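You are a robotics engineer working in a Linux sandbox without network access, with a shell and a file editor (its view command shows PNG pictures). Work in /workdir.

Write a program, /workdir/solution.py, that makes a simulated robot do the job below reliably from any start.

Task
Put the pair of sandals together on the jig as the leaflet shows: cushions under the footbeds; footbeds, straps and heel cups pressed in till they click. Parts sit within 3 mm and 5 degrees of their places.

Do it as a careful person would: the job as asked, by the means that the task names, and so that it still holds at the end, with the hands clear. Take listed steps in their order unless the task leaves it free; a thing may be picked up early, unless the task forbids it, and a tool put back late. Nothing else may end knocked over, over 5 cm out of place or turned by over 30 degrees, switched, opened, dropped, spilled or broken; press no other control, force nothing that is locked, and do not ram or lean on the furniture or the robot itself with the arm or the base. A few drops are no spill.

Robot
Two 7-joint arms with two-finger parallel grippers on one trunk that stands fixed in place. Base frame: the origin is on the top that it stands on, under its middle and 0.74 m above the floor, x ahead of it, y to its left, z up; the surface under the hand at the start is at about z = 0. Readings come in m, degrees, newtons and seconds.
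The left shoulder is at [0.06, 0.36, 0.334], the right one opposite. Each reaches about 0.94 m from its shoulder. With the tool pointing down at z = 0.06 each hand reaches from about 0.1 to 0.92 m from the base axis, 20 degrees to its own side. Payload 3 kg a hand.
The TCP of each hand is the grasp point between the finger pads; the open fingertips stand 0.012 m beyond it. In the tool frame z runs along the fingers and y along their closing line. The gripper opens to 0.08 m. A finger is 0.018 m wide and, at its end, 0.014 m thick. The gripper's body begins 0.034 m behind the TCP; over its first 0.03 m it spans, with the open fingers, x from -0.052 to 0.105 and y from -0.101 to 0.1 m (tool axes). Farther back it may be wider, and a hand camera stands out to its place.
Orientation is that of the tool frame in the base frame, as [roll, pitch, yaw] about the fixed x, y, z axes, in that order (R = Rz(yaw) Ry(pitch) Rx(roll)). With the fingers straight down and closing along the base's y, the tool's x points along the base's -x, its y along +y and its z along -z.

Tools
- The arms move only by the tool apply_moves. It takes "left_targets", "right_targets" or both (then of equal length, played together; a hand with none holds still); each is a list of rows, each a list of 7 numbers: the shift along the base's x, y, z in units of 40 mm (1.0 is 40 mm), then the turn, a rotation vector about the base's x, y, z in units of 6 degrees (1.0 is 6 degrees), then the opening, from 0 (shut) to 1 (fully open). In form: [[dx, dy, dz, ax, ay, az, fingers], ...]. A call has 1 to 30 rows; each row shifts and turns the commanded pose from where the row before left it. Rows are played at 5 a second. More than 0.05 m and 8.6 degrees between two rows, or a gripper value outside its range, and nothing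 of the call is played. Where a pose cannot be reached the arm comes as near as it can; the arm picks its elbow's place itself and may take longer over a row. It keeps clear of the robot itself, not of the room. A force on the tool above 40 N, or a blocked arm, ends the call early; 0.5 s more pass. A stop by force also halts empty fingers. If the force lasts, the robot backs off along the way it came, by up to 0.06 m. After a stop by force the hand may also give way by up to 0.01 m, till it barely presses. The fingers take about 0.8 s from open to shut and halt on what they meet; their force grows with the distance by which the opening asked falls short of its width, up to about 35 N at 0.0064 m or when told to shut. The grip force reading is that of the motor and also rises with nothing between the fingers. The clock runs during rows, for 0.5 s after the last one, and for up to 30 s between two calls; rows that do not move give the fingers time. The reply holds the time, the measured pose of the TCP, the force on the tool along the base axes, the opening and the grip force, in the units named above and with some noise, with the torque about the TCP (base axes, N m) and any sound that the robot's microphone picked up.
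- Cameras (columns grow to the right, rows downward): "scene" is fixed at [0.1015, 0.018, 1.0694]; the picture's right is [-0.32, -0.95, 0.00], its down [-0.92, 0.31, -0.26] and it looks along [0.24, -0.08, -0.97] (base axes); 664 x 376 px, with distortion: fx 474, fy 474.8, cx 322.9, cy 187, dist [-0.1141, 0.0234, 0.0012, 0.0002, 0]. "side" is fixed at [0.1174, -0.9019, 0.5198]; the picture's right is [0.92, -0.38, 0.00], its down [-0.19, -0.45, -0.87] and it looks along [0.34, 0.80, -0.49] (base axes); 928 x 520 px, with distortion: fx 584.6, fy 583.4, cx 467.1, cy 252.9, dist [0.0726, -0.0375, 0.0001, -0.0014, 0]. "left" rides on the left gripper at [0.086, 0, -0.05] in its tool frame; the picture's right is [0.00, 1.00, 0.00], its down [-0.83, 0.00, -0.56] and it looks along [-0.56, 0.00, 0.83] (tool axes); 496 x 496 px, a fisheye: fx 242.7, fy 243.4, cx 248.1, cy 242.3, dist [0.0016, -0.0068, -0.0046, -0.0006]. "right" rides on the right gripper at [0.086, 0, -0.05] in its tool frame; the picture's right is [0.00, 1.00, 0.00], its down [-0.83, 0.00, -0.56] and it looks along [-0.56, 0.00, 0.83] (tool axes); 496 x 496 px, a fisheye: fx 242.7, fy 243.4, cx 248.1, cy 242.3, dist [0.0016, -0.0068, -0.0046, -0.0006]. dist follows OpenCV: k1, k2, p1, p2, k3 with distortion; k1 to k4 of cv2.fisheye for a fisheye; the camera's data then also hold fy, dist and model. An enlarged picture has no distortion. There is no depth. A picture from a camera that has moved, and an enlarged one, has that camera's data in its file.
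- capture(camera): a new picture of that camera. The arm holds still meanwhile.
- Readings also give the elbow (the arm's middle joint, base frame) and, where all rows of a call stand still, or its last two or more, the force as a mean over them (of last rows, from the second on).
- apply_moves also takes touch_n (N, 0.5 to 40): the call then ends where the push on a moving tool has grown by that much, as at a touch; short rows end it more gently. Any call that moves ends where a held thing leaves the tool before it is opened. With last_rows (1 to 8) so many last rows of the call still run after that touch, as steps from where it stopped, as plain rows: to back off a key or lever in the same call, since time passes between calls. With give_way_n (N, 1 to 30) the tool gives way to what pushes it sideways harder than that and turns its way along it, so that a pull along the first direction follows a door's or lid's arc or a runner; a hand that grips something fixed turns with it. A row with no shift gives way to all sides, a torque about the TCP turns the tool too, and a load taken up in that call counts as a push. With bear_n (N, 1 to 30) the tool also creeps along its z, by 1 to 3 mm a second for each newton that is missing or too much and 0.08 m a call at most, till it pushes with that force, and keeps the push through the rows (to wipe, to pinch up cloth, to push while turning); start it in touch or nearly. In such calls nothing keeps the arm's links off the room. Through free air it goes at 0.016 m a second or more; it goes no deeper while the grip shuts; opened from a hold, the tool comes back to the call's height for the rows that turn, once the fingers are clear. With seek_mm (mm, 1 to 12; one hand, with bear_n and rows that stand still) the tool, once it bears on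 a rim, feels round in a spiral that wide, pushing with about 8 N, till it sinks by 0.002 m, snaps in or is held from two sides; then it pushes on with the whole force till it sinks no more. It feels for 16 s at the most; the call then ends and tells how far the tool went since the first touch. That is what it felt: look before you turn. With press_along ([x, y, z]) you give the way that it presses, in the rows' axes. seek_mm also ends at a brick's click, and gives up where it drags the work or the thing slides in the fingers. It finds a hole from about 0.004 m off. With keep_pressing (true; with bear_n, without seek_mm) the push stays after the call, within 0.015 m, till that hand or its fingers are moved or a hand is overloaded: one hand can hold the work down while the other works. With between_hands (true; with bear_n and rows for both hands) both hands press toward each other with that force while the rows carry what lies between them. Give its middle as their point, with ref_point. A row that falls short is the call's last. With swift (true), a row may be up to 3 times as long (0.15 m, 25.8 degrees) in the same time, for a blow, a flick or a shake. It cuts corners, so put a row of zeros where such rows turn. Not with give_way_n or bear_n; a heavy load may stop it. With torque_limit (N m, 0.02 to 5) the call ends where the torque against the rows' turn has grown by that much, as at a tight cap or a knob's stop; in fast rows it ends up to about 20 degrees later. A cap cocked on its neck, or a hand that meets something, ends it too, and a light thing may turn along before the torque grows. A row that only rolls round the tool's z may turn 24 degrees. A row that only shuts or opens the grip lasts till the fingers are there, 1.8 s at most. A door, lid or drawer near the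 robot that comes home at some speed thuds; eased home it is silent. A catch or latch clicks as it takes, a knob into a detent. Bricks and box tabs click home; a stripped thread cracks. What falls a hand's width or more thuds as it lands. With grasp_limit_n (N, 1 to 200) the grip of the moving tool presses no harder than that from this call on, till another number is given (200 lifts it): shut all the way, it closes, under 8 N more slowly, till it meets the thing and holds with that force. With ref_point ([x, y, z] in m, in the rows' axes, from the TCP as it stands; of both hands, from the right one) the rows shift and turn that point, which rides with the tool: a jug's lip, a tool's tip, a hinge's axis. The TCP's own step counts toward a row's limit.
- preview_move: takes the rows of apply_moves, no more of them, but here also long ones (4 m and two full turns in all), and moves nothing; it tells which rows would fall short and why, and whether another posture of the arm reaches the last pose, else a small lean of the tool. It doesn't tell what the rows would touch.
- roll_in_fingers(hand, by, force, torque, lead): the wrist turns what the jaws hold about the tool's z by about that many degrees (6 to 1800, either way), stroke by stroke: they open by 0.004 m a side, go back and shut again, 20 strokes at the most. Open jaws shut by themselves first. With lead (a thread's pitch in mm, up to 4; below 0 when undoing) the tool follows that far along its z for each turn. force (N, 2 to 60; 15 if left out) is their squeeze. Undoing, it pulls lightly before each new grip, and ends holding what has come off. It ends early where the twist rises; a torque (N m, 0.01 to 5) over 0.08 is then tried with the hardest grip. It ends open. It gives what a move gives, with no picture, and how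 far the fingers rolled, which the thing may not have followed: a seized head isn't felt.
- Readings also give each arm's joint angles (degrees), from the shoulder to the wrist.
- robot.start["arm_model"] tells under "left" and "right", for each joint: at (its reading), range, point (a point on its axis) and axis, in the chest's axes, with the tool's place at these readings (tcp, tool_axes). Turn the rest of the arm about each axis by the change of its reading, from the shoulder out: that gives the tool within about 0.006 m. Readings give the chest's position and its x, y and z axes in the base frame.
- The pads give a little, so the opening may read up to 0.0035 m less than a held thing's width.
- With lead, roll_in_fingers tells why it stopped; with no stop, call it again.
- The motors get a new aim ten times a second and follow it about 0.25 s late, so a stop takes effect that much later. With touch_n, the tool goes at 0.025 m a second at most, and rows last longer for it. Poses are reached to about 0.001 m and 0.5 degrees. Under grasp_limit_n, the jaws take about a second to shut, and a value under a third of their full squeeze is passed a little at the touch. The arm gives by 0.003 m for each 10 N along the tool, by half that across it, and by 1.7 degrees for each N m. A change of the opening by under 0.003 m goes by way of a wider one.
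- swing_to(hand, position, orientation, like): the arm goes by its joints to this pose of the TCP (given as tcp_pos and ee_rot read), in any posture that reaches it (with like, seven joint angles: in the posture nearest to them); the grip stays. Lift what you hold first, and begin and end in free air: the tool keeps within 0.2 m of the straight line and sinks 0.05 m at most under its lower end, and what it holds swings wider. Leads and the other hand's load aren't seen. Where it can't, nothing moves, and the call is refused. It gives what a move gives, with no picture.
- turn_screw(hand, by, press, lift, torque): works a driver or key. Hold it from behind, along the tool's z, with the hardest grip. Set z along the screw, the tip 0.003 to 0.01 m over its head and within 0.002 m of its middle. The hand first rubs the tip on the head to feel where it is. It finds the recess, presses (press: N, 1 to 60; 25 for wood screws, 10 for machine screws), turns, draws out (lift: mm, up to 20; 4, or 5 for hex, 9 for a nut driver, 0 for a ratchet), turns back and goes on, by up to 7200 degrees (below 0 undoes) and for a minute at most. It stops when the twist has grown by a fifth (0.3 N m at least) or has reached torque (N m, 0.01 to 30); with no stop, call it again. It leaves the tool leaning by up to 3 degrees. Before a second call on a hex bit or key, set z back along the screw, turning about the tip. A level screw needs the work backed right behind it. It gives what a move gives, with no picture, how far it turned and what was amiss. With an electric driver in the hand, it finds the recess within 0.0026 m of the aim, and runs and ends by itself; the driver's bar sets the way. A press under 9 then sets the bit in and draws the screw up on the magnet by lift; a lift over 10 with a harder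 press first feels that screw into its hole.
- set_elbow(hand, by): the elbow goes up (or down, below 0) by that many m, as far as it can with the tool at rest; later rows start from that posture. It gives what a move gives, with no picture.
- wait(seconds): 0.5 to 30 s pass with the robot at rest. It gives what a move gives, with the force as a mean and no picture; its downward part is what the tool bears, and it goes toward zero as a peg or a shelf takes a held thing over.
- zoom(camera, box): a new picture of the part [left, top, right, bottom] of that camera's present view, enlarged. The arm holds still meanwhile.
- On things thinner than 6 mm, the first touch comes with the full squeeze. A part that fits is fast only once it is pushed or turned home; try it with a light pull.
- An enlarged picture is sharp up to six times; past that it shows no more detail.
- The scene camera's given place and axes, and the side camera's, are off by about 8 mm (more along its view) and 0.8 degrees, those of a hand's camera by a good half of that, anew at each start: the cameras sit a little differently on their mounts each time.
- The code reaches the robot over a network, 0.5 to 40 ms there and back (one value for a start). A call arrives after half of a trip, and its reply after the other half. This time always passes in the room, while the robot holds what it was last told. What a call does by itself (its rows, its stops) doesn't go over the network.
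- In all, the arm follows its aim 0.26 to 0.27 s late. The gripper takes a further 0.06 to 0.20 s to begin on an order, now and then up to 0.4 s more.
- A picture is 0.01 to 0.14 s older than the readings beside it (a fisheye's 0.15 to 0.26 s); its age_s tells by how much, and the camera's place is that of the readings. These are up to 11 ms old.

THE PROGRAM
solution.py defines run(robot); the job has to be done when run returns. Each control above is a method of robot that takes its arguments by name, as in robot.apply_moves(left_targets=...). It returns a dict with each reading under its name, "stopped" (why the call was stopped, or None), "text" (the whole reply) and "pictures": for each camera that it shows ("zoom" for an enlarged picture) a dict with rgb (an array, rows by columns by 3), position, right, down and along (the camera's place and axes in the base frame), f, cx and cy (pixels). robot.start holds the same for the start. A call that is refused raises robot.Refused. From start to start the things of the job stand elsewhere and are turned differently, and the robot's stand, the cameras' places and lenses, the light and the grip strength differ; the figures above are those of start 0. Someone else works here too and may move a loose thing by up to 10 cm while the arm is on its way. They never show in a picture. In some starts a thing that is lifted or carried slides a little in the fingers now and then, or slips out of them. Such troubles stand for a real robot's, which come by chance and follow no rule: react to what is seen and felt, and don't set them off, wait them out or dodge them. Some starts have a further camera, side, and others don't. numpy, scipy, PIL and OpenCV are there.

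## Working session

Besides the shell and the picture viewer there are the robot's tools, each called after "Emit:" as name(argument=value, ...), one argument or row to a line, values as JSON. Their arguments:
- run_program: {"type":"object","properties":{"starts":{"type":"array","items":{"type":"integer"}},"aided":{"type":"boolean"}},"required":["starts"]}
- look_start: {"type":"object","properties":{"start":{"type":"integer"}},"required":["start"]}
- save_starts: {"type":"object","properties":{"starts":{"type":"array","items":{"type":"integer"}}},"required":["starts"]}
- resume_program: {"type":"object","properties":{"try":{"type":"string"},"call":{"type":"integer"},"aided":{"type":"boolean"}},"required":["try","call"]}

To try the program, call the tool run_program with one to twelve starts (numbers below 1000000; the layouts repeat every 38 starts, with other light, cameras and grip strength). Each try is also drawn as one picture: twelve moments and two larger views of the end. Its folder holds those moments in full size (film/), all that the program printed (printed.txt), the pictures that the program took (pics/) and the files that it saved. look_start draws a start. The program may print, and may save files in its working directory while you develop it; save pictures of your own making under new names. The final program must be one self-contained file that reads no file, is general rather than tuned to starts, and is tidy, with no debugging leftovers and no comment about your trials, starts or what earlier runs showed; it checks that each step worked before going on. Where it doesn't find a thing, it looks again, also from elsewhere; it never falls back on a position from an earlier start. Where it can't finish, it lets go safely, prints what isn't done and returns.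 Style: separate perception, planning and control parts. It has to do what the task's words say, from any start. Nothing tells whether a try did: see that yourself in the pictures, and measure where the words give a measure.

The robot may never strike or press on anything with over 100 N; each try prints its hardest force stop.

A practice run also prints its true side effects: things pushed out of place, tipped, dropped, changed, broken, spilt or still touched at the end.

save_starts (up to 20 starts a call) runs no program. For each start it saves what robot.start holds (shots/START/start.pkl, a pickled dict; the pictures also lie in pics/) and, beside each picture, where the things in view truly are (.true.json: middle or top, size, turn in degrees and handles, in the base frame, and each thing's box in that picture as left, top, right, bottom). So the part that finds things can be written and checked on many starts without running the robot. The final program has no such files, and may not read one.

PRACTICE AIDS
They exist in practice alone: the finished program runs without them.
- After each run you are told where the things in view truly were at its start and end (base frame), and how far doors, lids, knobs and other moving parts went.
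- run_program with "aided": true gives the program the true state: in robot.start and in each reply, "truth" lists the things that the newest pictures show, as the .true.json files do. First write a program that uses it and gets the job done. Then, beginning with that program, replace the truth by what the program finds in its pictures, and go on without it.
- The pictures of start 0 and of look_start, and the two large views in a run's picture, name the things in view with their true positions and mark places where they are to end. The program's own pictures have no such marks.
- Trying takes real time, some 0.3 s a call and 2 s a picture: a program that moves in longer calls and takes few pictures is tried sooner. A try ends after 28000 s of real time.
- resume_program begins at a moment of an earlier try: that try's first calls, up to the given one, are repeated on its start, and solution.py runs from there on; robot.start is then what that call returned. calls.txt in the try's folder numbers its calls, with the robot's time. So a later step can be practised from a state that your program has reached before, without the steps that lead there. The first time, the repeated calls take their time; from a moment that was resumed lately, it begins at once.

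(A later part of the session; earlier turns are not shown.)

Emit:
run_program(
  starts=[114,117,118,119,123,124,125,126,127,128,145,146],
)

```text
start 114: the program ran to its end; ended at 694 s after 660 calls; force stops 0; side effects: none; picture: runs/047_start114/film.png
truly, at the start (base frame, m): sandal jig middle [0.335, -0.09, 0.016], turned -90.0 degrees; left sandal sole middle [0.351, 0.091, 0.014], turned -1.0 degrees; heel cushion middle [0.516, 0.325, 0.005], turned -83.0 degrees; ball cushion middle [0.606, 0.22, 0.005], turned -118.0 degrees; right sandal sole middle [0.325, -0.268, 0.014], turned 0.0 degrees; heel cushion middle [0.161, -0.178, 0.005], turned 100.0 degrees; ball cushion middle [0.262, -0.463, 0.005], turned 172.0 degrees; left footbed middle [0.334, 0.222, 0.004], turned 5.0 degrees; toe strap middle [0.19, 0.181, 0.022], turned -133.0 degrees; instep strap middle [0.508, 0.158, 0.028], turned 178.0 degrees; ankle strap middle [0.499, -0.057, 0.032], turned 4.0 degrees; heel cup middle [0.448, 0.303, 0.026], turned 69.0 degrees; right footbed middle [0.266, -0.384, 0.004], turned 6.0 degrees; toe strap middle [0.439, -0.452, 0.022], turned 104.0 degrees; instep strap middle [0.541, -0.412, 0.028], turned -115.0 degrees; ankle strap middle [0.497, -0.129, 0.032], turned -19.0 degrees
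truly, at the end (base frame, m): sandal jig middle [0.335, -0.09, 0.016], turned -90.0 degrees; left sandal sole middle [0.343, -0.035, 0.035], turned 0.0 degrees; heel cushion middle [0.285, -0.035, 0.036], turned -142.0 degrees; ball cushion middle [0.383, -0.035, 0.036], turned 137.0 degrees; right sandal sole middle [0.344, -0.146, 0.035], turned 0.0 degrees; heel cushion middle [0.286, -0.145, 0.036], turned 100.0 degrees; ball cushion middle [0.384, -0.147, 0.036], turned -99.0 degrees; left footbed middle [0.343, -0.035, 0.045], turned 0.0 degrees; toe strap middle [0.385, -0.035, 0.052], turned 180.0 degrees; instep strap middle [0.343, -0.035, 0.058], turned -180.0 degrees; ankle strap middle [0.303, -0.035, 0.062], turned 0.0 degrees; heel cup middle [0.265, -0.035, 0.056], turned -1.0 degrees; right footbed middle [0.345, -0.146, 0.045], turned 0.0 degrees; toe strap middle [0.386, -0.146, 0.052], turned 180.0 degrees; instep strap middle [0.344, -0.146, 0.058], turned 0.0 degrees; ankle strap middle [0.304, -0.146, 0.062], turned 0.0 degrees
Both sandals are together.

start 117: the program ran to its end; ended at 824 s after 714 calls; force stops 0; side effects: none; picture: runs/047_start117/film.png
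truly, at the start (base frame, m): sandal jig middle [0.335, 0.01, 0.016], turned -90.0 degrees; left sandal sole middle [0.326, 0.189, 0.014], turned -2.0 degrees; heel cushion middle [0.56, 0.335, 0.005], turned 90.0 degrees; ball cushion middle [0.06, 0.145, 0.005], turned -5.0 degrees; right sandal sole middle [0.322, -0.161, 0.014], turned 1.0 degrees; heel cushion middle [0.473, -0.363, 0.005], turned 51.0 degrees; ball cushion middle [0.413, -0.352, 0.005], turned 71.0 degrees; left footbed middle [0.325, 0.282, 0.004], turned 0.0 degrees; toe strap middle [0.141, 0.212, 0.022], turned -26.0 degrees; instep strap middle [0.345, 0.366, 0.028], turned -44.0 degrees; ankle strap middle [0.491, 0.129, 0.032], turned 7.0 degrees; heel cup middle [0.498, 0.372, 0.026], turned -79.0 degrees; right footbed middle [0.39, -0.267, 0.004], turned 1.0 degrees; toe strap middle [0.557, -0.242, 0.022], turned 74.0 degrees; instep strap middle [0.483, -0.095, 0.028], turned 174.0 degrees; ankle strap middle [0.495, 0.006, 0.032], turned 15.0 degrees
truly, at the end (base frame, m): sandal jig middle [0.335, 0.01, 0.016], turned -90.0 degrees; left sandal sole middle [0.343, 0.067, 0.035], turned 0.0 degrees; heel cushion middle [0.285, 0.066, 0.036], turned 90.0 degrees; ball cushion middle [0.383, 0.067, 0.036], turned -107.0 degrees; right sandal sole middle [0.344, -0.045, 0.035], turned 0.0 degrees; heel cushion middle [0.286, -0.046, 0.036], turned 49.0 degrees; ball cushion middle [0.384, -0.045, 0.036], turned 71.0 degrees; left footbed middle [0.344, 0.067, 0.045], turned 0.0 degrees; toe strap middle [0.385, 0.067, 0.052], turned 0.0 degrees; instep strap middle [0.343, 0.067, 0.058], turned 0.0 degrees; ankle strap middle [0.303, 0.067, 0.062], turned 1.0 degrees; heel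 cup middle [0.266, 0.066, 0.056], turned 0.0 degrees; right footbed middle [0.344, -0.045, 0.045], turned -1.0 degrees; toe strap middle [0.386, -0.046, 0.052], turned 179.0 degrees; instep strap middle [0.344, -0.046, 0.058], turned 179.0 degrees; ankle strap middle [0.304, -0.045, 0.062], turned -1.0 degrees
Trying again: the left sole slipped out of the fingers.
Both sandals are together.

start 118: the program ran to its end; ended at 870 s after 743 calls; force stops 0; side effects: none; picture: runs/047_start118/film.png
truly, at the start (base frame, m): sandal jig middle [0.285, -0.19, 0.016], turned -90.0 degrees; left sandal sole middle [0.262, -0.009, 0.014], turned -1.0 degrees; heel cushion middle [0.399, -0.046, 0.005], turned -12.0 degrees; ball cushion middle [0.318, 0.183, 0.005], turned -67.0 degrees; right sandal sole middle [0.235, -0.37, 0.014], turned -2.0 degrees; heel cushion middle [0.45, -0.431, 0.005], turned -179.0 degrees; ball cushion middle [0.11, -0.55, 0.005], turned -26.0 degrees; left footbed middle [0.142, 0.134, 0.004], turned 172.0 degrees; toe strap middle [0.398, 0.149, 0.022], turned -143.0 degrees; instep strap middle [0.442, 0.015, 0.028], turned -3.0 degrees; ankle strap middle [0.438, -0.139, 0.032], turned -3.0 degrees; heel cup middle [0.492, 0.114, 0.026], turned 127.0 degrees; right footbed middle [0.257, -0.506, 0.004], turned -5.0 degrees; toe strap middle [0.423, -0.52, 0.022], turned 97.0 degrees; instep strap middle [0.571, -0.551, 0.028], turned 128.0 degrees; ankle strap middle [0.434, -0.264, 0.032], turned 7.0 degrees
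truly, at the end (base frame, m): sandal jig middle [0.285, -0.19, 0.016], turned -90.0 degrees; left sandal sole middle [0.294, -0.133, 0.035], turned -1.0 degrees; right sandal sole middle [0.293, -0.245, 0.035], turned 0.0 degrees; heel cushion middle [0.236, -0.245, 0.036], turned 30.0 degrees; ball cushion middle [0.333, -0.246, 0.036], turned 169.0 degrees; left footbed middle [0.294, -0.133, 0.045], turned 0.0 degrees; toe strap middle [0.336, -0.133, 0.052], turned 179.0 degrees; instep strap middle [0.294, -0.133, 0.058], turned -1.0 degrees; ankle strap middle [0.254, -0.132, 0.062], turned -1.0 degrees; heel cup middle [0.216, -0.132, 0.056], turned -1.0 degrees; right footbed middle [0.294, -0.245, 0.045], turned -1.0 degrees; toe strap middle [0.335, -0.245, 0.052], turned 180.0 degrees; instep strap middle [0.293, -0.245, 0.058], turned 0.0 degrees; ankle strap middle [0.253, -0.245, 0.062], turned 0.0 degrees; heel cup middle [0.216, -0.244, 0.056], turned -1.0 degrees
Trying again: the right sole slipped out of the fingers.
Both sandals are together.

start 119: the program ran to its end; ended at 885 s after 823 calls; force stops 0; side effects: none; picture: runs/047_start119/film.png
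truly, at the start (base frame, m): sandal jig middle [0.335, -0.49, 0.016], turned -90.0 degrees; left sandal sole middle [0.271, -0.318, 0.014], turned -3.0 degrees; heel cushion middle [0.2, -0.23, 0.005], turned -15.0 degrees; ball cushion middle [0.466, -0.114, 0.005], turned 155.0 degrees; right sandal sole middle [0.078, -0.539, 0.014], turned -7.0 degrees; heel cushion middle [0.047, -0.764, 0.005], turned -123.0 degrees; ball cushion middle [0.192, -0.746, 0.005], turned 92.0 degrees; left footbed middle [0.343, -0.214, 0.004], turned -2.0 degrees; toe strap middle [0.533, -0.269, 0.022], turned 18.0 degrees; instep strap middle [0.466, -0.311, 0.028], turned -73.0 degrees; ankle strap middle [0.486, -0.455, 0.032], turned -12.0 degrees; heel cup middle [0.554, -0.177, 0.026], turned 134.0 degrees; right footbed middle [0.323, -0.804, 0.004], turned 9.0 degrees; toe strap middle [0.469, -0.805, 0.022], turned 170.0 degrees; instep strap middle [0.61, -0.827, 0.028], turned 20.0 degrees; ankle strap middle [0.48, -0.657, 0.032], turned 13.0 degrees
truly, at the end (base frame, m): sandal jig middle [0.335, -0.49, 0.016], turned -90.0 degrees; left sandal sole middle [0.342, -0.433, 0.035], turned 1.0 degrees; heel cushion middle [0.284, -0.433, 0.036], turned -16.0 degrees; ball cushion middle [0.382, -0.432, 0.036], turned 32.0 degrees; right sandal sole middle [0.343, -0.547, 0.035], turned 0.0 degrees; heel cushion middle [0.286, -0.546, 0.036], turned 27.0 degrees; ball cushion middle [0.383, -0.547, 0.036], turned 153.0 degrees; left footbed middle [0.342, -0.433, 0.045], turned 0.0 degrees; toe strap middle [0.384, -0.432, 0.052], turned 1.0 degrees; instep strap middle [0.342, -0.433, 0.058], turned -179.0 degrees; ankle strap middle [0.302, -0.434, 0.062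], turned 1.0 degrees; heel cup middle [0.264, -0.434, 0.056], turned 1.0 degrees; right footbed middle [0.344, -0.547, 0.045], turned 0.0 degrees; toe strap middle [0.385, -0.547, 0.052], turned -180.0 degrees; instep strap middle [0.343, -0.547, 0.058], turned 0.0 degrees; ankle strap middle [0.303, -0.547, 0.062], turned 0.0 degrees
Trying again: the ball cushion slipped out of the fingers.
Both sandals are together.

start 123: the program ran to its end; ended at 784 s after 718 calls; force stops 0; side effects: none; picture: runs/047_start123/film.png
truly, at the start (base frame, m): sandal jig middle [0.335, -0.29, 0.016], turned -90.0 degrees; left sandal sole middle [0.325, -0.112, 0.014], turned 0.0 degrees; heel cushion middle [0.435, 0.129, 0.005], turned -171.0 degrees; ball cushion middle [0.408, 0.054, 0.005], turned 56.0 degrees; right sandal sole middle [0.32, -0.464, 0.014], turned 4.0 degrees; heel cushion middle [0.156, -0.479, 0.005], turned -59.0 degrees; ball cushion middle [0.137, -0.684, 0.005], turned -149.0 degrees; left footbed middle [0.35, -0.021, 0.004], turned 0.0 degrees; toe strap middle [0.523, 0.025, 0.022], turned -49.0 degrees; instep strap middle [0.475, -0.1, 0.028], turned 130.0 degrees; ankle strap middle [0.482, -0.178, 0.032], turned -7.0 degrees; heel cup middle [0.321, 0.081, 0.026], turned 161.0 degrees; right footbed middle [0.353, -0.618, 0.004], turned 77.0 degrees; toe strap middle [0.499, -0.523, 0.022], turned -98.0 degrees; instep strap middle [0.597, -0.523, 0.028], turned 45.0 degrees; ankle strap middle [0.493, -0.301, 0.032], turned 12.0 degrees
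truly, at the end (base frame, m): sandal jig middle [0.335, -0.29, 0.016], turned -90.0 degrees; left sandal sole middle [0.344, -0.235, 0.035], turned 0.0 degrees; heel cushion middle [0.286, -0.236, 0.036], turned 129.0 degrees; ball cushion middle [0.383, -0.235, 0.036], turned 26.0 degrees; right sandal sole middle [0.344, -0.344, 0.035], turned -1.0 degrees; heel cushion middle [0.287, -0.344, 0.036], turned 57.0 degrees; ball cushion middle [0.384, -0.345, 0.036], turned 30.0 degrees; left footbed middle [0.344, -0.235, 0.045], turned 1.0 degrees; toe strap middle [0.386, -0.235, 0.052], turned 0.0 degrees; instep strap middle [0.344, -0.235, 0.058], turned -180.0 degrees; ankle strap middle [0.304, -0.235, 0.062], turned 0.0 degrees; heel cup middle [0.266, -0.235, 0.056], turned 0.0 degrees; right footbed middle [0.345, -0.344, 0.045], turned -1.0 degrees; toe strap middle [0.386, -0.345, 0.052], turned -1.0 degrees; instep strap middle [0.344, -0.345, 0.058], turned 179.0 degrees; ankle strap middle [0.304, -0.344, 0.062], turned -1.0 degrees
Both sandals are together.

start 124: the program ran to its end; ended at 896 s after 780 calls; force stops 0; side effects: none; picture: runs/047_start124/film.png
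truly, at the start (base frame, m): sandal jig middle [0.335, -0.14, 0.016], turned -90.0 degrees; left sandal sole middle [0.331, 0.035, 0.014], turned -5.0 degrees; heel cushion middle [0.163, -0.004, 0.005], turned -149.0 degrees; ball cushion middle [0.381, 0.213, 0.005], turned -29.0 degrees; right sandal sole middle [0.24, -0.307, 0.014], turned 0.0 degrees; heel cushion middle [0.311, -0.523, 0.005], turned 25.0 degrees; ball cushion middle [0.39, -0.475, 0.005], turned -159.0 degrees; left footbed middle [0.323, 0.135, 0.004], turned 1.0 degrees; toe strap middle [0.447, 0.235, 0.022], turned -151.0 degrees; instep strap middle [0.514, 0.225, 0.028], turned -44.0 degrees; ankle strap middle [0.501, -0.12, 0.032], turned 7.0 degrees; heel cup middle [0.475, 0.109, 0.026], turned -18.0 degrees; right footbed middle [0.256, -0.408, 0.004], turned 5.0 degrees; toe strap middle [0.478, -0.325, 0.022], turned -42.0 degrees; instep strap middle [0.481, -0.497, 0.028], turned -153.0 degrees; ankle strap middle [0.393, -0.324, 0.032], turned 1.0 degrees
truly, at the end (base frame, m): sandal jig middle [0.335, -0.14, 0.016], turned -90.0 degrees; left sandal sole middle [0.343, -0.083, 0.035], turned -1.0 degrees; ball cushion middle [0.383, -0.084, 0.036], turned -88.0 degrees; right sandal sole middle [0.342, -0.195, 0.035], turned 0.0 degrees; heel cushion middle [0.284, -0.196, 0.036], turned -156.0 degrees; ball cushion middle [0.382, -0.195, 0.036], turned -113.0 degrees; left footbed middle [0.344, -0.083, 0.045], turned 0.0 degrees; toe strap middle [0.385, -0.084, 0.052], turned 179.0 degrees; instep strap middle [0.343, -0.083, 0.058], turned -1.0 degrees; ankle strap middle [0.303, -0.083, 0.062], turned 0.0 degrees; heel cup middle [0.266, -0.083, 0.056],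 turned 0.0 degrees; right footbed middle [0.343, -0.195, 0.045], turned 1.0 degrees; toe strap middle [0.384, -0.195, 0.052], turned 0.0 degrees; instep strap middle [0.342, -0.196, 0.058], turned -180.0 degrees; ankle strap middle [0.302, -0.196, 0.062], turned 0.0 degrees; heel cup middle [0.265, -0.196, 0.056], turned 0.0 degrees
Trying again: the right sole slipped out of the fingers.
Both sandals are together.

start 125: the program ran to its end; ended at 852 s after 775 calls; force stops 0; side effects: none; picture: runs/047_start125/film.png
truly, at the start (base frame, m): sandal jig middle [0.335, -0.14, 0.016], turned -90.0 degrees; left sandal sole middle [0.313, 0.03, 0.014], turned 1.0 degrees; heel cushion middle [0.31, 0.235, 0.005], turned 11.0 degrees; ball cushion middle [0.432, 0.254, 0.005], turned 76.0 degrees; right sandal sole middle [0.352, -0.315, 0.014], turned 4.0 degrees; heel cushion middle [0.57, -0.496, 0.005], turned 147.0 degrees; ball cushion middle [0.323, -0.517, 0.005], turned 136.0 degrees; left footbed middle [0.267, 0.148, 0.004], turned -8.0 degrees; toe strap middle [0.504, 0.166, 0.022], turned 101.0 degrees; instep strap middle [0.454, 0.083, 0.028], turned -12.0 degrees; ankle strap middle [0.495, -0.014, 0.032], turned -5.0 degrees; heel cup middle [0.414, 0.172, 0.026], turned 31.0 degrees; right footbed middle [0.328, -0.43, 0.004], turned 2.0 degrees; toe strap middle [0.129, -0.157, 0.022], turned 5.0 degrees; instep strap middle [0.588, -0.413, 0.028], turned -16.0 degrees; ankle strap middle [0.492, -0.136, 0.032], turned 27.0 degrees
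truly, at the end (base frame, m): sandal jig middle [0.335, -0.14, 0.016], turned -90.0 degrees; left sandal sole middle [0.342, -0.083, 0.035], turned 0.0 degrees; heel cushion middle [0.284, -0.083, 0.036], turned -109.0 degrees; ball cushion middle [0.381, -0.082, 0.036], turned -8.0 degrees; right sandal sole middle [0.343, -0.195, 0.035], turned 0.0 degrees; heel cushion middle [0.285, -0.195, 0.036], turned -62.0 degrees; ball cushion middle [0.382, -0.195, 0.036], turned -135.0 degrees; left footbed middle [0.343, -0.083, 0.045], turned 0.0 degrees; toe strap middle [0.384, -0.083, 0.052], turned 0.0 degrees; instep strap middle [0.342, -0.083, 0.058], turned 0.0 degrees; ankle strap middle [0.302, -0.083, 0.062], turned 0.0 degrees; heel cup middle [0.264, -0.084, 0.056], turned 0.0 degrees; right footbed middle [0.343, -0.195, 0.045], turned 0.0 degrees; toe strap middle [0.385, -0.195, 0.052], turned 0.0 degrees; instep strap middle [0.343, -0.195, 0.058], turned 0.0 degrees; ankle strap middle [0.303, -0.195, 0.062], turned 0.0 degrees
Trying again: the ball cushion isn't where it was.
Both sandals are together.

start 126: the program ran to its end; ended at 1318 s after 923 calls; force stops 0; side effects: none; picture: runs/047_start126/film.png
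truly, at the start (base frame, m): sandal jig middle [0.335, 0.01, 0.016], turned -90.0 degrees; left sandal sole middle [0.315, 0.182, 0.014], turned 0.0 degrees; heel cushion middle [0.16, 0.256, 0.005], turned -21.0 degrees; ball cushion middle [0.084, 0.221, 0.005], turned 36.0 degrees; right sandal sole middle [0.328, -0.165, 0.014], turned 2.0 degrees; heel cushion middle [0.299, -0.376, 0.005], turned -70.0 degrees; ball cushion middle [0.471, -0.358, 0.005], turned 163.0 degrees; left footbed middle [0.326, 0.287, 0.004], turned 1.0 degrees; toe strap middle [0.488, 0.401, 0.022], turned -37.0 degrees; instep strap middle [0.379, 0.364, 0.028], turned 178.0 degrees; ankle strap middle [0.505, 0.133, 0.032], turned 10.0 degrees; heel cup middle [0.507, 0.294, 0.026], turned 73.0 degrees; right footbed middle [0.314, -0.287, 0.004], turned 10.0 degrees; toe strap middle [0.602, -0.27, 0.022], turned -60.0 degrees; instep strap middle [0.492, -0.152, 0.028], turned 87.0 degrees; ankle strap middle [0.494, -0.049, 0.032], turned -6.0 degrees
truly, at the end (base frame, m): sandal jig middle [0.335, 0.01, 0.016], turned -90.0 degrees; left sandal sole middle [0.344, 0.066, 0.035], turned 0.0 degrees; heel cushion middle [0.122, 0.326, 0.005], turned -18.0 degrees; ball cushion middle [0.384, 0.066, 0.036], turned -129.0 degrees; right sandal sole middle [0.344, -0.045, 0.035], turned -1.0 degrees; heel cushion middle [0.285, 0.067, 0.036], turned -161.0 degrees; ball cushion middle [0.471, -0.358, 0.005], turned 163.0 degrees; left footbed middle [0.326, 0.287, 0.004], turned 1.0 degrees; toe strap middle [0.488, 0.401, 0.022], turned -37.0 degrees; instep strap middle [0.379, 0.364, 0.028], turned 178.0 degrees; ankle strap middle [0.505, 0.133, 0.032], turned 10.0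 degrees; heel cup middle [0.507, 0.294, 0.026], turned 73.0 degrees; right footbed middle [0.314, -0.287, 0.004], turned 10.0 degrees; toe strap middle [0.602, -0.27, 0.022], turned -60.0 degrees; instep strap middle [0.492, -0.152, 0.028], turned 87.0 degrees; ankle strap middle [0.494, -0.049, 0.032], turned -6.0 degrees
Trying again: the heel cushion isn't where it was.
Trying again: the hand met something on its way down.
Trying again: the hand met something on its way down.
Trying again: the hand met something on its way down.
Trying again: the hand met something on its way down.
Trying again: the hand met something on its way down.
Trying again: the hand met something on its way down.
Trying again: the hand met something on its way down.
Trying again: the hand met something on its way down.
Trying again: the hand met something on its way down.
Trying again: the hand met something on its way down.
Trying again: the hand met something on its way down.
Trying again: the hand met something on its way down.
Trying again: the hand met something on its way down.
Trying again: the hand met something on its way down.
Giving up: the heel cushion couldn't be put in.
Not done: the right sandal lacks its heel cushion; the right sandal lacks its ball cushion; the left sandal lacks its footbed; the right sandal lacks its footbed; the left sandal lacks its toe strap; the right sandal lacks its toe strap; the left sandal lacks its instep strap; the right sandal lacks its instep strap; the left sandal lacks its ankle strap; the right sandal lacks its ankle strap; the left sandal lacks its heel cup; the right sandal lacks its heel cup.

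start 127: the program ran to its end; ended at 1013 s after 814 calls; force stops 0; side effects: none; picture: runs/047_start127/film.png
truly, at the start (base frame, m): sandal jig middle [0.335, -0.09, 0.016], turned -90.0 degrees; left sandal sole middle [0.31, 0.083, 0.014], turned 1.0 degrees; heel cushion middle [0.113, 0.049, 0.005], turned 86.0 degrees; ball cushion middle [0.149, 0.236, 0.005], turned -94.0 degrees; right sandal sole middle [0.265, -0.271, 0.014], turned 0.0 degrees; heel cushion middle [0.315, -0.461, 0.005], turned -133.0 degrees; ball cushion middle [0.481, -0.28, 0.005], turned -169.0 degrees; left footbed middle [0.331, 0.191, 0.004], turned 2.0 degrees; toe strap middle [0.588, 0.288, 0.022], turned -89.0 degrees; instep strap middle [0.521, 0.278, 0.028], turned 162.0 degrees; ankle strap middle [0.484, -0.015, 0.032], turned -5.0 degrees; heel cup middle [0.475, 0.111, 0.026], turned 133.0 degrees; right footbed middle [0.257, -0.369, 0.004], turned -2.0 degrees; toe strap middle [0.572, -0.383, 0.022], turned 46.0 degrees; instep strap middle [0.402, -0.423, 0.028], turned 110.0 degrees; ankle strap middle [0.489, -0.163, 0.032], turned 18.0 degrees
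truly, at the end (base frame, m): sandal jig middle [0.335, -0.09, 0.016], turned -90.0 degrees; left sandal sole middle [0.342, -0.035, 0.035], turned -1.0 degrees; ball cushion middle [0.382, -0.035, 0.036], turned -34.0 degrees; right sandal sole middle [0.344, -0.147, 0.035], turned 0.0 degrees; heel cushion middle [0.286, -0.148, 0.036], turned 76.0 degrees; ball cushion middle [0.383, -0.146, 0.036], turned 176.0 degrees; left footbed middle [0.343, -0.035, 0.045], turned -1.0 degrees; toe strap middle [0.384, -0.036, 0.052], turned 179.0 degrees; instep strap middle [0.342, -0.035, 0.058], turned 179.0 degrees; ankle strap middle [0.302, -0.035, 0.062], turned -1.0 degrees; heel cup middle [0.264, -0.034, 0.056], turned -1.0 degrees; right footbed middle [0.344, -0.147, 0.045], turned 0.0 degrees; toe strap middle [0.386, -0.146, 0.052], turned 0.0 degrees; instep strap middle [0.344, -0.147, 0.058], turned -180.0 degrees; ankle strap middle [0.304, -0.147, 0.062], turned 0.0 degrees; heel cup middle [0.266, -0.147, 0.056], turned 0.0 degrees
Trying again: the left sole isn't where it was.
Trying again: the right sole slipped out of the fingers.
Trying again: the toe strap isn't where it was.
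Both sandals are together.

start 128: the program ran to its end; ended at 854 s after 787 calls; force stops 0; side effects: none; picture: runs/047_start128/film.png
truly, at the start (base frame, m): sandal jig middle [0.335, -0.39, 0.016], turned -90.0 degrees; left sandal sole middle [0.239, -0.224, 0.014], turned 0.0 degrees; heel cushion middle [0.139, -0.054, 0.005], turned -168.0 degrees; ball cushion middle [0.085, -0.198, 0.005], turned 161.0 degrees; right sandal sole middle [0.32, -0.567, 0.014], turned 3.0 degrees; heel cushion middle [0.443, -0.693, 0.005], turned 50.0 degrees; ball cushion middle [0.17, -0.695, 0.005], turned -163.0 degrees; left footbed middle [0.333, -0.092, 0.004], turned -18.0 degrees; toe strap middle [0.541, -0.035, 0.022], turned 79.0 degrees; instep strap middle [0.588, -0.104, 0.028], turned -79.0 degrees; ankle strap middle [0.499, -0.363, 0.032], turned -3.0 degrees; heel cup middle [0.387, -0.222, 0.026], turned 45.0 degrees; right footbed middle [0.314, -0.704, 0.004], turned 12.0 degrees; toe strap middle [0.485, -0.571, 0.022], turned 118.0 degrees; instep strap middle [0.6, -0.678, 0.028], turned 164.0 degrees; ankle strap middle [0.489, -0.434, 0.032], turned 16.0 degrees
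truly, at the end (base frame, m): sandal jig middle [0.335, -0.39, 0.016], turned -90.0 degrees; left sandal sole middle [0.342, -0.334, 0.035], turned -1.0 degrees; right sandal sole middle [0.342, -0.445, 0.035], turned 1.0 degrees; heel cushion middle [0.284, -0.446, 0.036], turned 79.0 degrees; ball cushion middle [0.383, -0.445, 0.036], turned -72.0 degrees; left footbed middle [0.343, -0.334, 0.045], turned 0.0 degrees; toe strap middle [0.384, -0.335, 0.052], turned 0.0 degrees; instep strap middle [0.342, -0.334, 0.058], turned 179.0 degrees; ankle strap middle [0.302, -0.334, 0.062], turned 180.0 degrees; heel cup middle [0.265, -0.334, 0.056], turned 0.0 degrees; right footbed middle [0.343, -0.445, 0.045], turned 0.0 degrees; toe strap middle [0.384, -0.445, 0.052], turned 1.0 degrees; instep strap middle [0.342, -0.445, 0.058], turned -179.0 degrees; ankle strap middle [0.302, -0.446, 0.062], turned 0.0 degrees; heel cup middle [0.265, -0.446, 0.056], turned 1.0 degrees
Trying again: the heel cushion isn't where it was.
Both sandals are together.

start 145: the program ran to its end; ended at 989 s after 823 calls; force stops 0; side effects: none; picture: runs/047_start145/film.png
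truly, at the start (base frame, m): sandal jig middle [0.335, -0.19, 0.016], turned -90.0 degrees; left sandal sole middle [0.297, -0.013, 0.014], turned 2.0 degrees; heel cushion middle [0.474, 0.065, 0.005], turned -37.0 degrees; ball cushion middle [0.441, 0.158, 0.005], turned -11.0 degrees; right sandal sole middle [0.313, -0.363, 0.014], turned -4.0 degrees; heel cushion middle [0.4, -0.505, 0.005], turned 35.0 degrees; ball cushion middle [0.582, -0.506, 0.005], turned 120.0 degrees; left footbed middle [0.248, 0.107, 0.004], turned -21.0 degrees; toe strap middle [0.659, 0.078, 0.022], turned -84.0 degrees; instep strap middle [0.482, -0.025, 0.028], turned 25.0 degrees; ankle strap middle [0.49, -0.123, 0.032], turned -3.0 degrees; heel cup middle [0.576, 0.182, 0.026], turned 93.0 degrees; right footbed middle [0.274, -0.466, 0.004], turned 2.0 degrees; toe strap middle [0.462, -0.448, 0.022], turned -80.0 degrees; instep strap middle [0.477, -0.538, 0.028], turned -148.0 degrees; ankle strap middle [0.449, -0.366, 0.032], turned 3.0 degrees
truly, at the end (base frame, m): sandal jig middle [0.335, -0.19, 0.016], turned -90.0 degrees; left sandal sole middle [0.342, -0.134, 0.035], turned 0.0 degrees; heel cushion middle [0.283, -0.134, 0.036], turned -37.0 degrees; ball cushion middle [0.382, -0.134, 0.036], turned -42.0 degrees; right sandal sole middle [0.342, -0.245, 0.035], turned 0.0 degrees; heel cushion middle [0.284, -0.246, 0.036], turned 155.0 degrees; ball cushion middle [0.382, -0.245, 0.036], turned 119.0 degrees; left footbed middle [0.343, -0.134, 0.045], turned 0.0 degrees; toe strap middle [0.384, -0.135, 0.052], turned 180.0 degrees; instep strap middle [0.342, -0.134, 0.058], turned -1.0 degrees; ankle strap middle [0.302, -0.134, 0.062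], turned 0.0 degrees; heel cup middle [0.265, -0.134, 0.056], turned -1.0 degrees; right footbed middle [0.343, -0.245, 0.045], turned 0.0 degrees; toe strap middle [0.384, -0.244, 0.052], turned 1.0 degrees; instep strap middle [0.342, -0.245, 0.058], turned -180.0 degrees; ankle strap middle [0.302, -0.245, 0.062], turned 1.0 degrees
Trying again: the right sole slipped out of the fingers.
Trying again: the toe strap isn't between the fingers as it should be.
Both sandals are together.

start 146: the program ran to its end; ended at 898 s after 796 calls; force stops 0; side effects: none; picture: runs/047_start146/film.png
truly, at the start (base frame, m): sandal jig middle [0.335, 0.01, 0.016], turned -90.0 degrees; left sandal sole middle [0.329, 0.187, 0.014], turned -4.0 degrees; heel cushion middle [0.156, 0.27, 0.005], turned 128.0 degrees; ball cushion middle [0.129, 0.104, 0.005], turned 130.0 degrees; right sandal sole middle [0.348, -0.173, 0.014], turned 1.0 degrees; heel cushion middle [0.175, 0.017, 0.005], turned 17.0 degrees; ball cushion middle [0.184, -0.315, 0.005], turned -122.0 degrees; left footbed middle [0.326, 0.282, 0.004], turned 0.0 degrees; toe strap middle [0.42, 0.361, 0.022], turned 37.0 degrees; instep strap middle [0.484, 0.344, 0.028], turned 26.0 degrees; ankle strap middle [0.485, 0.133, 0.032], turned 17.0 degrees; heel cup middle [0.473, 0.237, 0.026], turned -22.0 degrees; right footbed middle [0.329, -0.284, 0.004], turned 0.0 degrees; toe strap middle [0.294, -0.372, 0.022], turned -2.0 degrees; instep strap middle [0.607, -0.281, 0.028], turned 37.0 degrees; ankle strap middle [0.485, -0.024, 0.032], turned -3.0 degrees
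truly, at the end (base frame, m): sandal jig middle [0.335, 0.01, 0.016], turned -90.0 degrees; left sandal sole middle [0.343, 0.065, 0.035], turned 0.0 degrees; heel cushion middle [0.286, 0.066, 0.036], turned -170.0 degrees; ball cushion middle [0.382, 0.064, 0.036], turned 69.0 degrees; right sandal sole middle [0.343, -0.046, 0.035], turned -1.0 degrees; heel cushion middle [0.285, -0.044, 0.036], turned 76.0 degrees; ball cushion middle [0.384, -0.046, 0.036], turned -170.0 degrees; left footbed middle [0.343, 0.065, 0.045], turned 0.0 degrees; toe strap middle [0.385, 0.065, 0.052], turned 0.0 degrees; instep strap middle [0.343, 0.065, 0.058], turned 0.0 degrees; ankle strap middle [0.303, 0.065, 0.062], turned 0.0 degrees; heel cup middle [0.265, 0.065, 0.056], turned -1.0 degrees; right footbed middle [0.344, -0.046, 0.045], turned -2.0 degrees; toe strap middle [0.385, -0.046, 0.052], turned -1.0 degrees; instep strap middle [0.343, -0.046, 0.058], turned -1.0 degrees; ankle strap middle [0.303, -0.045, 0.062], turned -1.0 degrees
Trying again: the right sole isn't where it was.
Trying again: the ball cushion doesn't sit right.
Both sandals are together.
```

```bash
cd /workdir/runs/047_start126 && ls . film; ls pics | wc -l; sed -n 1,3p calls.txt | cut -c1-400; grep -n -i "touch\|stopp" calls.txt | tail -50 | cut -c1-260; cat ../../dev/src/40_kin.py
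```

```text
.:
calls.txt
film
film.png
pics
printed.txt
solution.py

film:
00_0s.png
01_35s.png
02_95s.png
03_142s.png
04_196s.png
05_307s.png
06_421s.png
07_655s.png
08_771s.png
09_906s.png
10_1120s.png
11_1318s.png
696
1 1.9 s swing_to
2 3.9 s swing_to
3 5.8 s swing_to
# ======================================================================================================================
# Planning
# ======================================================================================================================


class Terrain:
    """A height map of all that a hand has to keep clear of."""
    CELL = 2 * MM
    CORNER = np.array([-0.3, -1.15])
    SIZE = np.array([650, 1150])

    def __init__(self, points):
        self.height = np.zeros(self.SIZE, np.float32)
        np.maximum.at(self.height, self.cells(points), points[:, 2])
        self._grown = {}

    @classmethod
    def cells(cls, points):
        index = np.clip(((points[..., :2] - cls.CORNER) / cls.CELL).astype(int), 0, cls.SIZE - 1)
        return index[..., 0], index[..., 1]

    def grown(self, margin):
        if margin not in self._grown:
            cells = round(margin / self.CELL)
            square = round(0.45 * cells)
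            height = cv2.dilate(self.height, np.ones((2 * square + 1,) * 2, np.uint8))
            cross = cv2.getStructuringElement(cv2.MORPH_CROSS, (3, 3))
            self._grown[margin] = cv2.dilate(height, cross, iterations=cells - square)
        return self._grown[margin]

    def headroom(self, points, margin):
        """How far each point is above the highest thing within a margin around it."""
        return points[..., 2] - self.grown(margin)[self.cells(points)]


class Chain:
    """The kinematics of one arm, and balls that cover its links."""
    UPPER, BEND, FORE, WRIST, HAND = 0.316, 0.0825, 0.384, 0.088, 0.207
    LINKS = ((2, (0, 0, 0)), (1, (0, 0, 0)), (2, (0, 0, UPPER)), (1, (BEND, 0, 0)), (2, (-BEND, 0, FORE)),
             (1, (0, 0, 0)), (2, (-WRIST, 0, HAND)))
    # Each ball: the joint that carries it, its place in that joint's frame and its radius, in mm.
    BALLS = np.array([
        (1, 0, 77, 0, 65), (1, 0, -77, 0, 65), (1, 0, 0, 0, 62), (1, 0, 0, 110, 60), (1, 0, 0, 210, 60),
        (3, 0, 50, 0, 62), (3, 0, -50, 0, 62), (3, -82, 0, 90, 60), (3, -82, 0, 180, 58),
        (4, 0, 75, -100, 35), (4, 0, -75, -100, 35), (4, 0, 75, 0, 52), (4, 0, -75, 0, 52), (5, 0, 0, 0, 50),
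        (6, 0, 0, -240, 52), (6, 0, 0, -185, 46), (6, 0, 0, -130, 46), (6, 0, -62, -128, 27),
        (6, 0, 66, -70, 40), (6, 0, -66, -70, 40), (6, -12, 0, -68, 42), (6, 88, 0, -65, 24),
        (6, 0, 35, -15, 14), (6, 0, -35, -15, 14)])
    RADII = BALLS[:, 4] * MM
    SHOULDER, BEYOND_SHOULDER, BEYOND_ELBOW = slice(0, 3), slice(5, 17), slice(9, None)
    COLUMN = MM * np.array([(0, 0, -90, 57), (0, 0, -150, 57)])
    # The robot keeps its arms out of upright cylinders around their feet.
    FOOT_RADIUS, FOOT_HEIGHT = 0.1, 0.164

    def __init__(self, model, chest):
        self.shoulder = np.add(model["point"][0], chest)
        sense = np.sign(model["axis"][0][2])
        self.signs = np.array([sense, 1, sense, 1, sense, 1, sense])
        self.limits = np.sort(np.radians(model["range"]) * self.signs[:, None], axis=1)
        self.column = self.COLUMN + np.append(self.shoulder, 0)
        self.foot = self.shoulder[:2] + MM * np.array([(1, -7 * np.sign(self.shoulder[1])), (-80, 0)])

    def joints(self, postures):
        """The places and the axes of all joints' frames; the last one is the tool's."""
        postures = np.atleast_2d(postures)
        places, axes = [], []
        place, rotation = np.tile(self.shoulder, (len(postures), 1)), np.eye(3)
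        for (axis, offset), angle in zip(self.LINKS, postures.T):
            place, rotation = place + rotation @ np.array(offset, float), rotation @ turn(axis, angle)
            places.append(place)
            axes.append(rotation)
        return np.stack(places, 1), np.stack(axes, 1)

    def tool(self, posture):
        places, axes = self.joints(posture)
        return frame(places[0, -1], axes[0, -1])

    def balls(self, postures):
        places, axes = self.joints(postures)
        joint = self.BALLS[:, 0]
        return places[:, joint] + np.einsum("nkij,kj->nki", axes[:, joint], self.BALLS[:, 1:4] * MM)

    def postures(self, tool):
        """All postures that give a tool pose, in closed form for each of many angles of the last joint."""
        q7 = np.arange(*self.limits[6], 3 * DEG)
        hand = tool[:3, :3] @ turn(2, -q7)
        wrist = carry(tool, (0, 0, -self.HAND)) + self.WRIST * hand[:, :, 0]
        back = np.einsum("nji,nj->ni", hand, self.shoulder - wrist)
        upper, fore = np.hypot(self.BEND, self.UPPER), np.hypot(self.BEND, self.FORE)
        found = []
        with np.errstate(invalid="ignore", divide="ignore"):
            q4 = (np.arctan(self.BEND / self.UPPER) + np.arctan(self.BEND / self.FORE)
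                  + np.arccos((dot(back, back) - upper ** 2 - fore ** 2) / (2 * upper * fore)))
            folded = -(np.array([-self.BEND, 0, self.FORE]) + turn(1, -q4) @ np.array([self.BEND, 0, self.UPPER]))
            for wrist_side, shoulder_side in product((1, -1), repeat=2):
                q6 = (wrist_side * np.arccos(folded[:, 2] / np.hypot(back[:, 0], back[:, 2]))
                      - np.arctan2(back[:, 0], back[:, 2]))
                rolled = np.einsum("nij,nj->ni", turn(1, q6), back)
                q5 = np.arctan2(0, folded[:, 0]) - np.arctan2(rolled[:, 1], rolled[:, 0])
                arm = hand @ turn(1, -q6) @ turn(2, -q5) @ turn(1, -q4)
                q1 = np.arctan2(shoulder_side * arm[:, 1, 2], shoulder_side * arm[:, 0, 2])
                q2 = shoulder_side * np.arccos(arm[:, 2, 2].clip(-1, 1))
                q3 = np.arctan2(shoulder_side * arm[:, 2, 1], -shoulder_side * arm[:, 2, 0])
                q5, q6 = (np.array([q5, q6]) + np.pi) % (2 * np.pi) - np.pi
                found.append(np.c_[q1, q2, q3, q4, q5, q6, q7])
            found = np.concatenate(found)
            return found[(self.slack(found) > 2 * DEG).all(1)]

    def slack(self, postures):
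        """How far each joint is from the nearer of its ends."""
        return np.minimum(postures - self.limits[:, 0], self.limits[:, 1] - postures)


def gap(centres, radii, other_centres, other_radii):
    """The least distance between two sets of balls, for each of many arrangements."""
    apart = length(centres[..., :, None, :] - other_centres[..., None, :, :])
    return (apart - radii[:, None] - other_radii).min((-1, -2))


def travel(a, b):
    """A measure of the time that it takes to go between postures."""
    change = np.abs(a - b)
    return change.max(-1) + 0.2 * change.sum(-1)


class Pilot:
    """Finds postures and ways for one arm, clear of the terrain, the camera's pole and both arms."""
    POLE = np.array([(0, 0, height, 0.045) for height in np.arange(0.03, 1.1, 0.06)])
    HAND_SKIN = np.concatenate([box_skin(*box, 0.02) for box in np.unique(
        np.concatenate([hand_boxes(share * WIDEST) for share in (0, 0.5, 1)]), axis=0)])

    def __init__(self, chain, terrain, other_chain, other_posture):
        self.chain, self.terrain = chain, terrain
        other_arm = np.c_[other_chain.balls(other_posture)[0], Chain.RADII + 0.05]
        other_arm[Chain.SHOULDER, 3] -= 0.035
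        self.fixtures = np.concatenate([self.POLE, other_chain.column, other_arm])
        self.feet = np.concatenate([chain.foot, other_chain.foot])

    def foot_gap(self, points):
        """How far points are outside the space around the arms' feet."""
        beside = np.min([length(points[..., :2] - axis) for axis in self.feet], axis=0)
        return np.maximum(beside - Chain.FOOT_RADIUS, points[..., 2] - Chain.FOOT_HEIGHT)

    def body_gap(self, postures, margin=0.006):
        """The least distance from the robot's own body and from the terrain."""
        balls, radii, column = self.chain.balls(postures), Chain.RADII, self.chain.column
        near, far, links = Chain.SHOULDER, Chain.BEYOND_ELBOW, Chain.BEYOND_SHOULDER
        headroom = self.terrain.headroom(balls[:, links], 0.054 + 2 * margin)
        return np.min([gap(balls[:, far], radii[far], balls[:, near], radii[near]) - 0.01,
                       (self.foot_gap(balls[:, links]) - radii[links]).min(1) + 0.01,
                       gap(balls[:, far], radii[far], column[:, :3], column[:, 3]),
                       gap(balls[:, 5:], radii[5:], self.fixtures[:, :3], self.fixtures[:, 3]),
                       (headroom - radii[links]).min(1) + 0.01], axis=0)

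    def rated_postures(self, tool):
        """The usable postures for a tool pose, and how awkward each is."""
        postures = self.chain.postures(tool)
        if not len(postures):
            return postures, np.zeros(0)
        elbow = self.chain.joints(postures)[0][:, 3, 2]
        cost = ((4 / (self.chain.slack(postures) / DEG + 1)).sum(1) + 5 * (elbow.max() - elbow)
                + np.abs(postures) @ (0, 0, 0.12, 0, 0.3, 0, 0) + 3 * (postures[:, 5] < 0))
        best = np.argsort(cost)[:90]
        room = self.body_gap(postures[best])
        usable = room > 0.012
        return postures[best][usable], cost[best][usable] + 2 * np.clip(1 - room[usable] / 0.05, 0, 1) ** 2

    def entry(self, low, high):
        """The postures at the high pose from which the tool can go straight to the low one, with their costs."""
        shift, _ = difference(low, high)
        steps = max(1, round(length(shift) / 0.04))
        postures, cost = self.rated_postures(low)
        for step in range(1, steps + 1):
            if not len(postures):
                break
            above, above_cost = self.rated_postures(frame(shift * step / steps) @ low)
            jump = (np.abs(above[:, None] - postures) * (0.4, 1, 0.4, 1, 1, 1, 1)).max(-1)
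            cost = np.where(jump < 22 * DEG, np.maximum(above_cost[:, None], cost), np.inf).min(1) + 0.05 * above_cost
            postures, cost = above[np.isfinite(cost)], cost[np.isfinite(cost)]
        free = self.spare_room(postures, self.HAND_SKIN, 0.006).min(1) > 0 if len(postures) else []
        return postures[free], cost[free]

    def spare_room(self, postures, skin, margin):
        """For each posture, by how much the arm, the hand and its load have more room than they need."""
        places, axes = self.chain.joints(postures)
        points = skin @ axes[:, -1].transpose(0, 2, 1) + places[:, -1:]
        hand, load = np.split(points, [len(self.HAND_SKIN)], axis=1)
        return np.c_[self.terrain.headroom(points, margin).min(1) - margin, self.body_gap(postures, margin) - 0.008,
                     self.foot_gap(hand).min(1), self.foot_gap(load * (1, 1, 0)).min(1, initial=1) + 0.015]

    def leg_is_clear(self, start, end, skin, margin, cramped=False):
        """Whether a swing is safe; a cramped one may start with too little room as long as it loses no more."""
        postures = np.linspace(start, end, int(np.abs(end - start) @ (22, 26, 14, 20, 8, 10, 4)) + 3)
        tcp = self.chain.joints(postures)[0][:, -1]
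        straight = np.linspace(tcp[0], tcp[-1], len(tcp))
        if length(tcp - straight).max() > 0.15 or tcp[:, 2].min() < straight[:, 2].min() - 0.035:
            return False
        room = self.spare_room(postures, skin, margin)
        return (room[1:] > cramped * np.minimum(np.maximum.accumulate(room)[:-1] - 2 * MM, 0)).all()

    def waypoints(self, start, end, random):
        """Postures through which a way may lead: above both ends, between them and scattered around."""
        found = []
        for posture in (start, end):
            tool = self.chain.tool(posture)
            outward = unit((tool[:3, 3] - self.chain.shoulder) * (1, 1, 0))
            for up, out in ((0.03, 0), (0.06, 0), (0.12, 0), (0.02, 0.06), (0.06, -0.08)):
                options = self.chain.postures(frame(out * outward) @ raised(tool, up))
                if len(options):
                    found.append(options[travel(options, posture).argmin()])
        lift = DEG * np.array([0, -10, 0, -14, 0, 0, 0])
        found += [start + share * (end - start) + up * lift for share in (0.25, 0.5, 0.75) for up in (0, 0.5, 1, 2)]
        found += [start + random.random() * (end - start) + random.uniform(0, 3) * lift + random.normal(0, 0.3, 7)
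                  for _ in range(30)]
        return np.clip(found, self.chain.limits[:, 0] + 5 * DEG, self.chain.limits[:, 1] - 5 * DEG)

    def way(self, start, end, load, random, direct=True):
        """The postures to swing through, with the points of a load given in the tool frame; None if there is no way."""
        skin = np.concatenate([self.HAND_SKIN, load])
        if direct and self.leg_is_clear(start, end, skin, 0.018):
            return [end]
        for margin, cramped in ((0.018, False), (0.012, False), (0.006, False), (0.006, True)):
            nodes = self.waypoints(start, end, random)
            nodes = np.vstack([start, end, nodes[self.spare_room(nodes, skin, margin).min(1) > 0]])
            tcp = self.chain.joints(nodes)[0][:, -1]
            costs = travel(nodes[:, None], nodes) + (8 if len(load) else 1) * length(tcp[:, None] - tcp) + 0.4
            costs[0, 1] *= direct
            checked = set()
            while len(checked) < 250:
                before = dijkstra(costs, indices=0, return_predecessors=True)[1]
                if before[1] < 0:
                    break
                route = [1]
                while route[0]:
                    route.insert(0, before[route[0]])
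                legs = list(zip(route, route[1:]))
                for a, b in set(legs) - checked:
                    checked.add((a, b))
                    costs[a, b] *= self.leg_is_clear(nodes[a], nodes[b], skin, margin, cramped)
                if all(costs[leg] for leg in legs):
                    return list(nodes[route[1:]])
        return None
```

View /workdir/runs/047_start126/film.png

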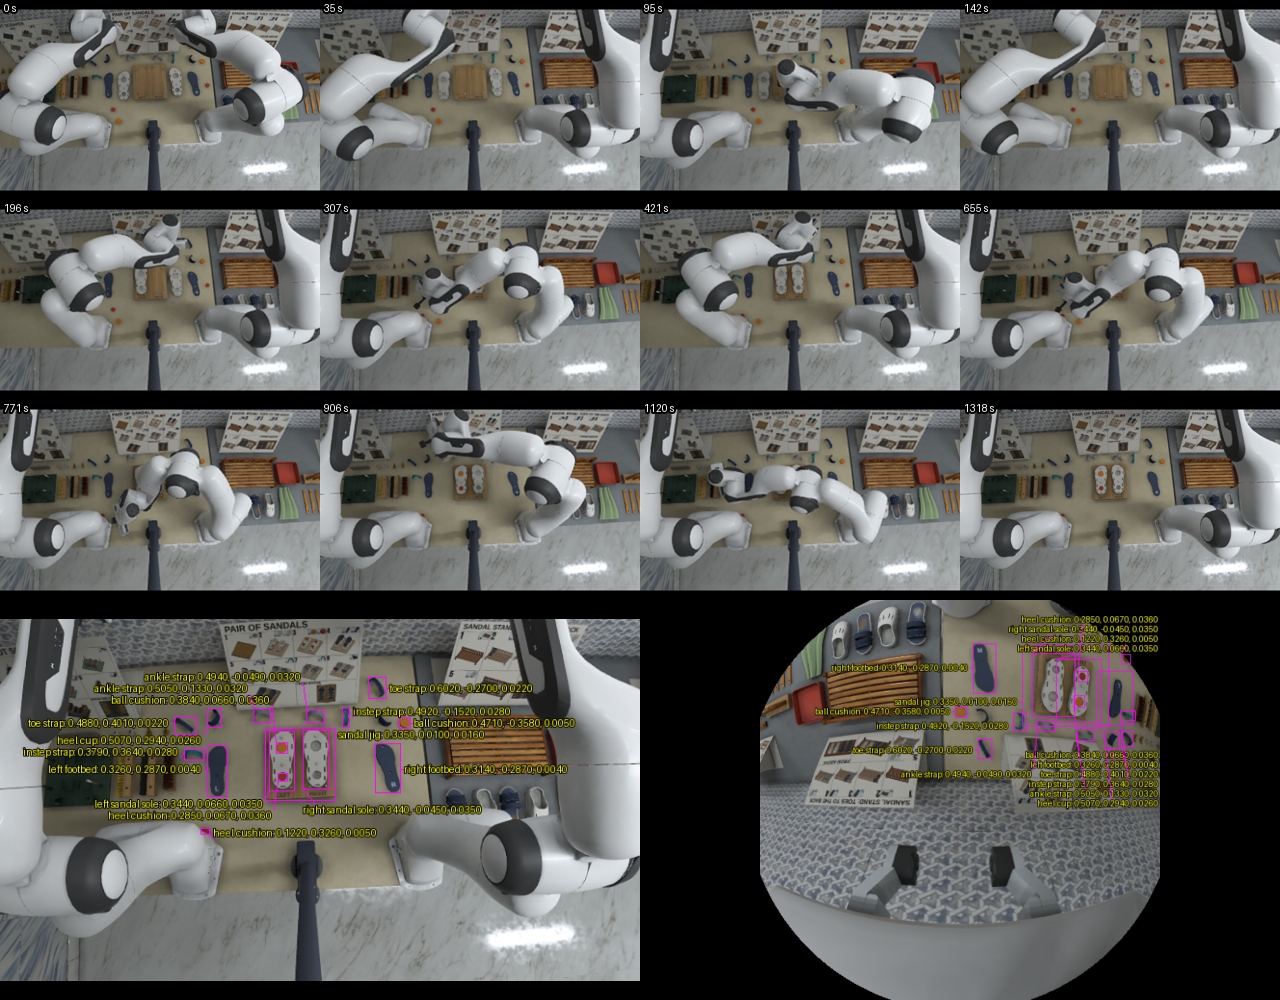

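```bash
cd /workdir/runs/047_start126 && ls pics | grep -v json | tail -130 | tr '\n' ' '; echo; sed -n 395,470p calls.txt | tr '\n' ';'; f=$(ls pics/*.json | tail -1); cat $f
```

```text
572_left.png 575_left.png 576_zoom.png 577_zoom.png 578_zoom.png 579_zoom.png 583_zoom.png 584_left.png 587_zoom.png 594_zoom.png 597_zoom.png 598_left.png 602_zoom.png 603_left.png 611_zoom.png 614_zoom.png 620_zoom.png 621_right.png 624_zoom.png 631_zoom.png 634_zoom.png 635_right.png 638_zoom.png 639_right.png 646_zoom.png 647_right.png 658_zoom.png 659_right.png 668_zoom.png 671_zoom.png 676_right.png 679_right.png 682_right.png 687_left.png 688_zoom.png 691_left.png 692_zoom.png 696_right.png 699_right.png 702_right.png 706_left.png 707_zoom.png 710_left.png 711_zoom.png 714_left.png 718_left.png 719_zoom.png 722_zoom.png 725_zoom.png 728_zoom.png 731_left.png 734_left.png 735_zoom.png 736_zoom.png 737_zoom.png 738_zoom.png 743_zoom.png 747_zoom.png 752_zoom.png 756_zoom.png 759_zoom.png 762_zoom.png 765_right.png 766_zoom.png 767_zoom.png 768_zoom.png 769_zoom.png 772_zoom.png 776_zoom.png 781_zoom.png 785_zoom.png 788_zoom.png 791_zoom.png 794_right.png 795_zoom.png 796_zoom.png 799_zoom.png 802_zoom.png 805_zoom.png 808_right.png 811_right.png 816_right.png 817_zoom.png 818_zoom.png 819_zoom.png 820_zoom.png 823_zoom.png 826_zoom.png 829_zoom.png 835_zoom.png 836_left.png 840_zoom.png 845_zoom.png 846_left.png 850_zoom.png 857_zoom.png 858_left.png 862_zoom.png 870_zoom.png 871_right.png 875_zoom.png 881_zoom.png 882_right.png 886_zoom.png 893_zoom.png 894_left.png 897_zoom.png 902_zoom.png 903_left.png 907_zoom.png 913_zoom.png 914_left.png 918_zoom.png 923_zoom.png 924_left.png 928_zoom.png 933_zoom.png 934_left.png 942_zoom.png 943_right.png 947_zoom.png 955_zoom.png 956_left.png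 960_zoom.png 965_zoom.png 966_left.png 970_zoom.png 975_zoom.png 976_left.png 980_zoom.png 
395 497.4 s swing_to;396 502.1 s swing_to;397 503.1 s wait;398 503.1 s zoom;399 511.1 s swing_to;400 512.1 s wait;401 512.1 s zoom;402 514.2 s swing_to;403 515.2 s wait;404 515.2 s zoom;405 516.3 s swing_to;406 517.3 s wait;407 517.3 s zoom;408 524.2 s swing_to;409 525.2 s wait;410 525.2 s capture;411 525.6 s zoom;412 525.7 s zoom;413 530.1 s swing_to;414 531.1 s wait;415 531.1 s zoom;416 534.6 s swing_to;417 535.6 s wait;418 535.6 s zoom;419 541.6 s swing_to;420 542.6 s wait;421 542.6 s zoom;422 548.6 s swing_to;423 550.3 s swing_to;424 551.3 s wait;425 551.3 s capture;426 553.9 s swing_to;427 554.9 s wait;428 555.0 s capture;429 555.3 s zoom;430 557.4 s swing_to;431 559.7 s swing_to;432 562.0 s swing_to;433 563.0 s wait;434 563.0 s capture;435 563.3 s zoom;436 563.4 s zoom;437 563.5 s zoom;438 563.6 s zoom;439 565.3 s swing_to;440 566.3 s wait;441 566.3 s zoom;442 569.3 s swing_to;443 570.3 s wait;444 570.3 s zoom;445 575.1 s swing_to;446 576.1 s wait;447 576.1 s zoom;448 579.8 s swing_to;449 580.8 s wait;450 580.8 s zoom;451 588.3 s swing_to;452 589.3 s wait;453 589.3 s zoom;454 590.9 s swing_to;455 592.0 s wait;456 592.0 s zoom;457 601.6 s swing_to;458 602.6 s wait;459 602.6 s capture;460 602.9 s zoom;461 603.0 s zoom;462 603.1 s zoom;463 603.2 s zoom;464 609.8 s swing_to;465 611.0 s swing_to;466 612.0 s wait;467 612.0 s zoom;468 614.8 s swing_to;469 621.2 s swing_to;470 622.2 s wait;{"position": [0.3573, 0.5184, 0.1049], "right": [0.9791, -0.1437, -0.1442], "down": [-0.0398, -0.8297, 0.5569], "along": [-0.1997, -0.5395, -0.818], "f": 873.1, "cx": 226.8, "cy": -83.7, "age_s": 0.209}
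```

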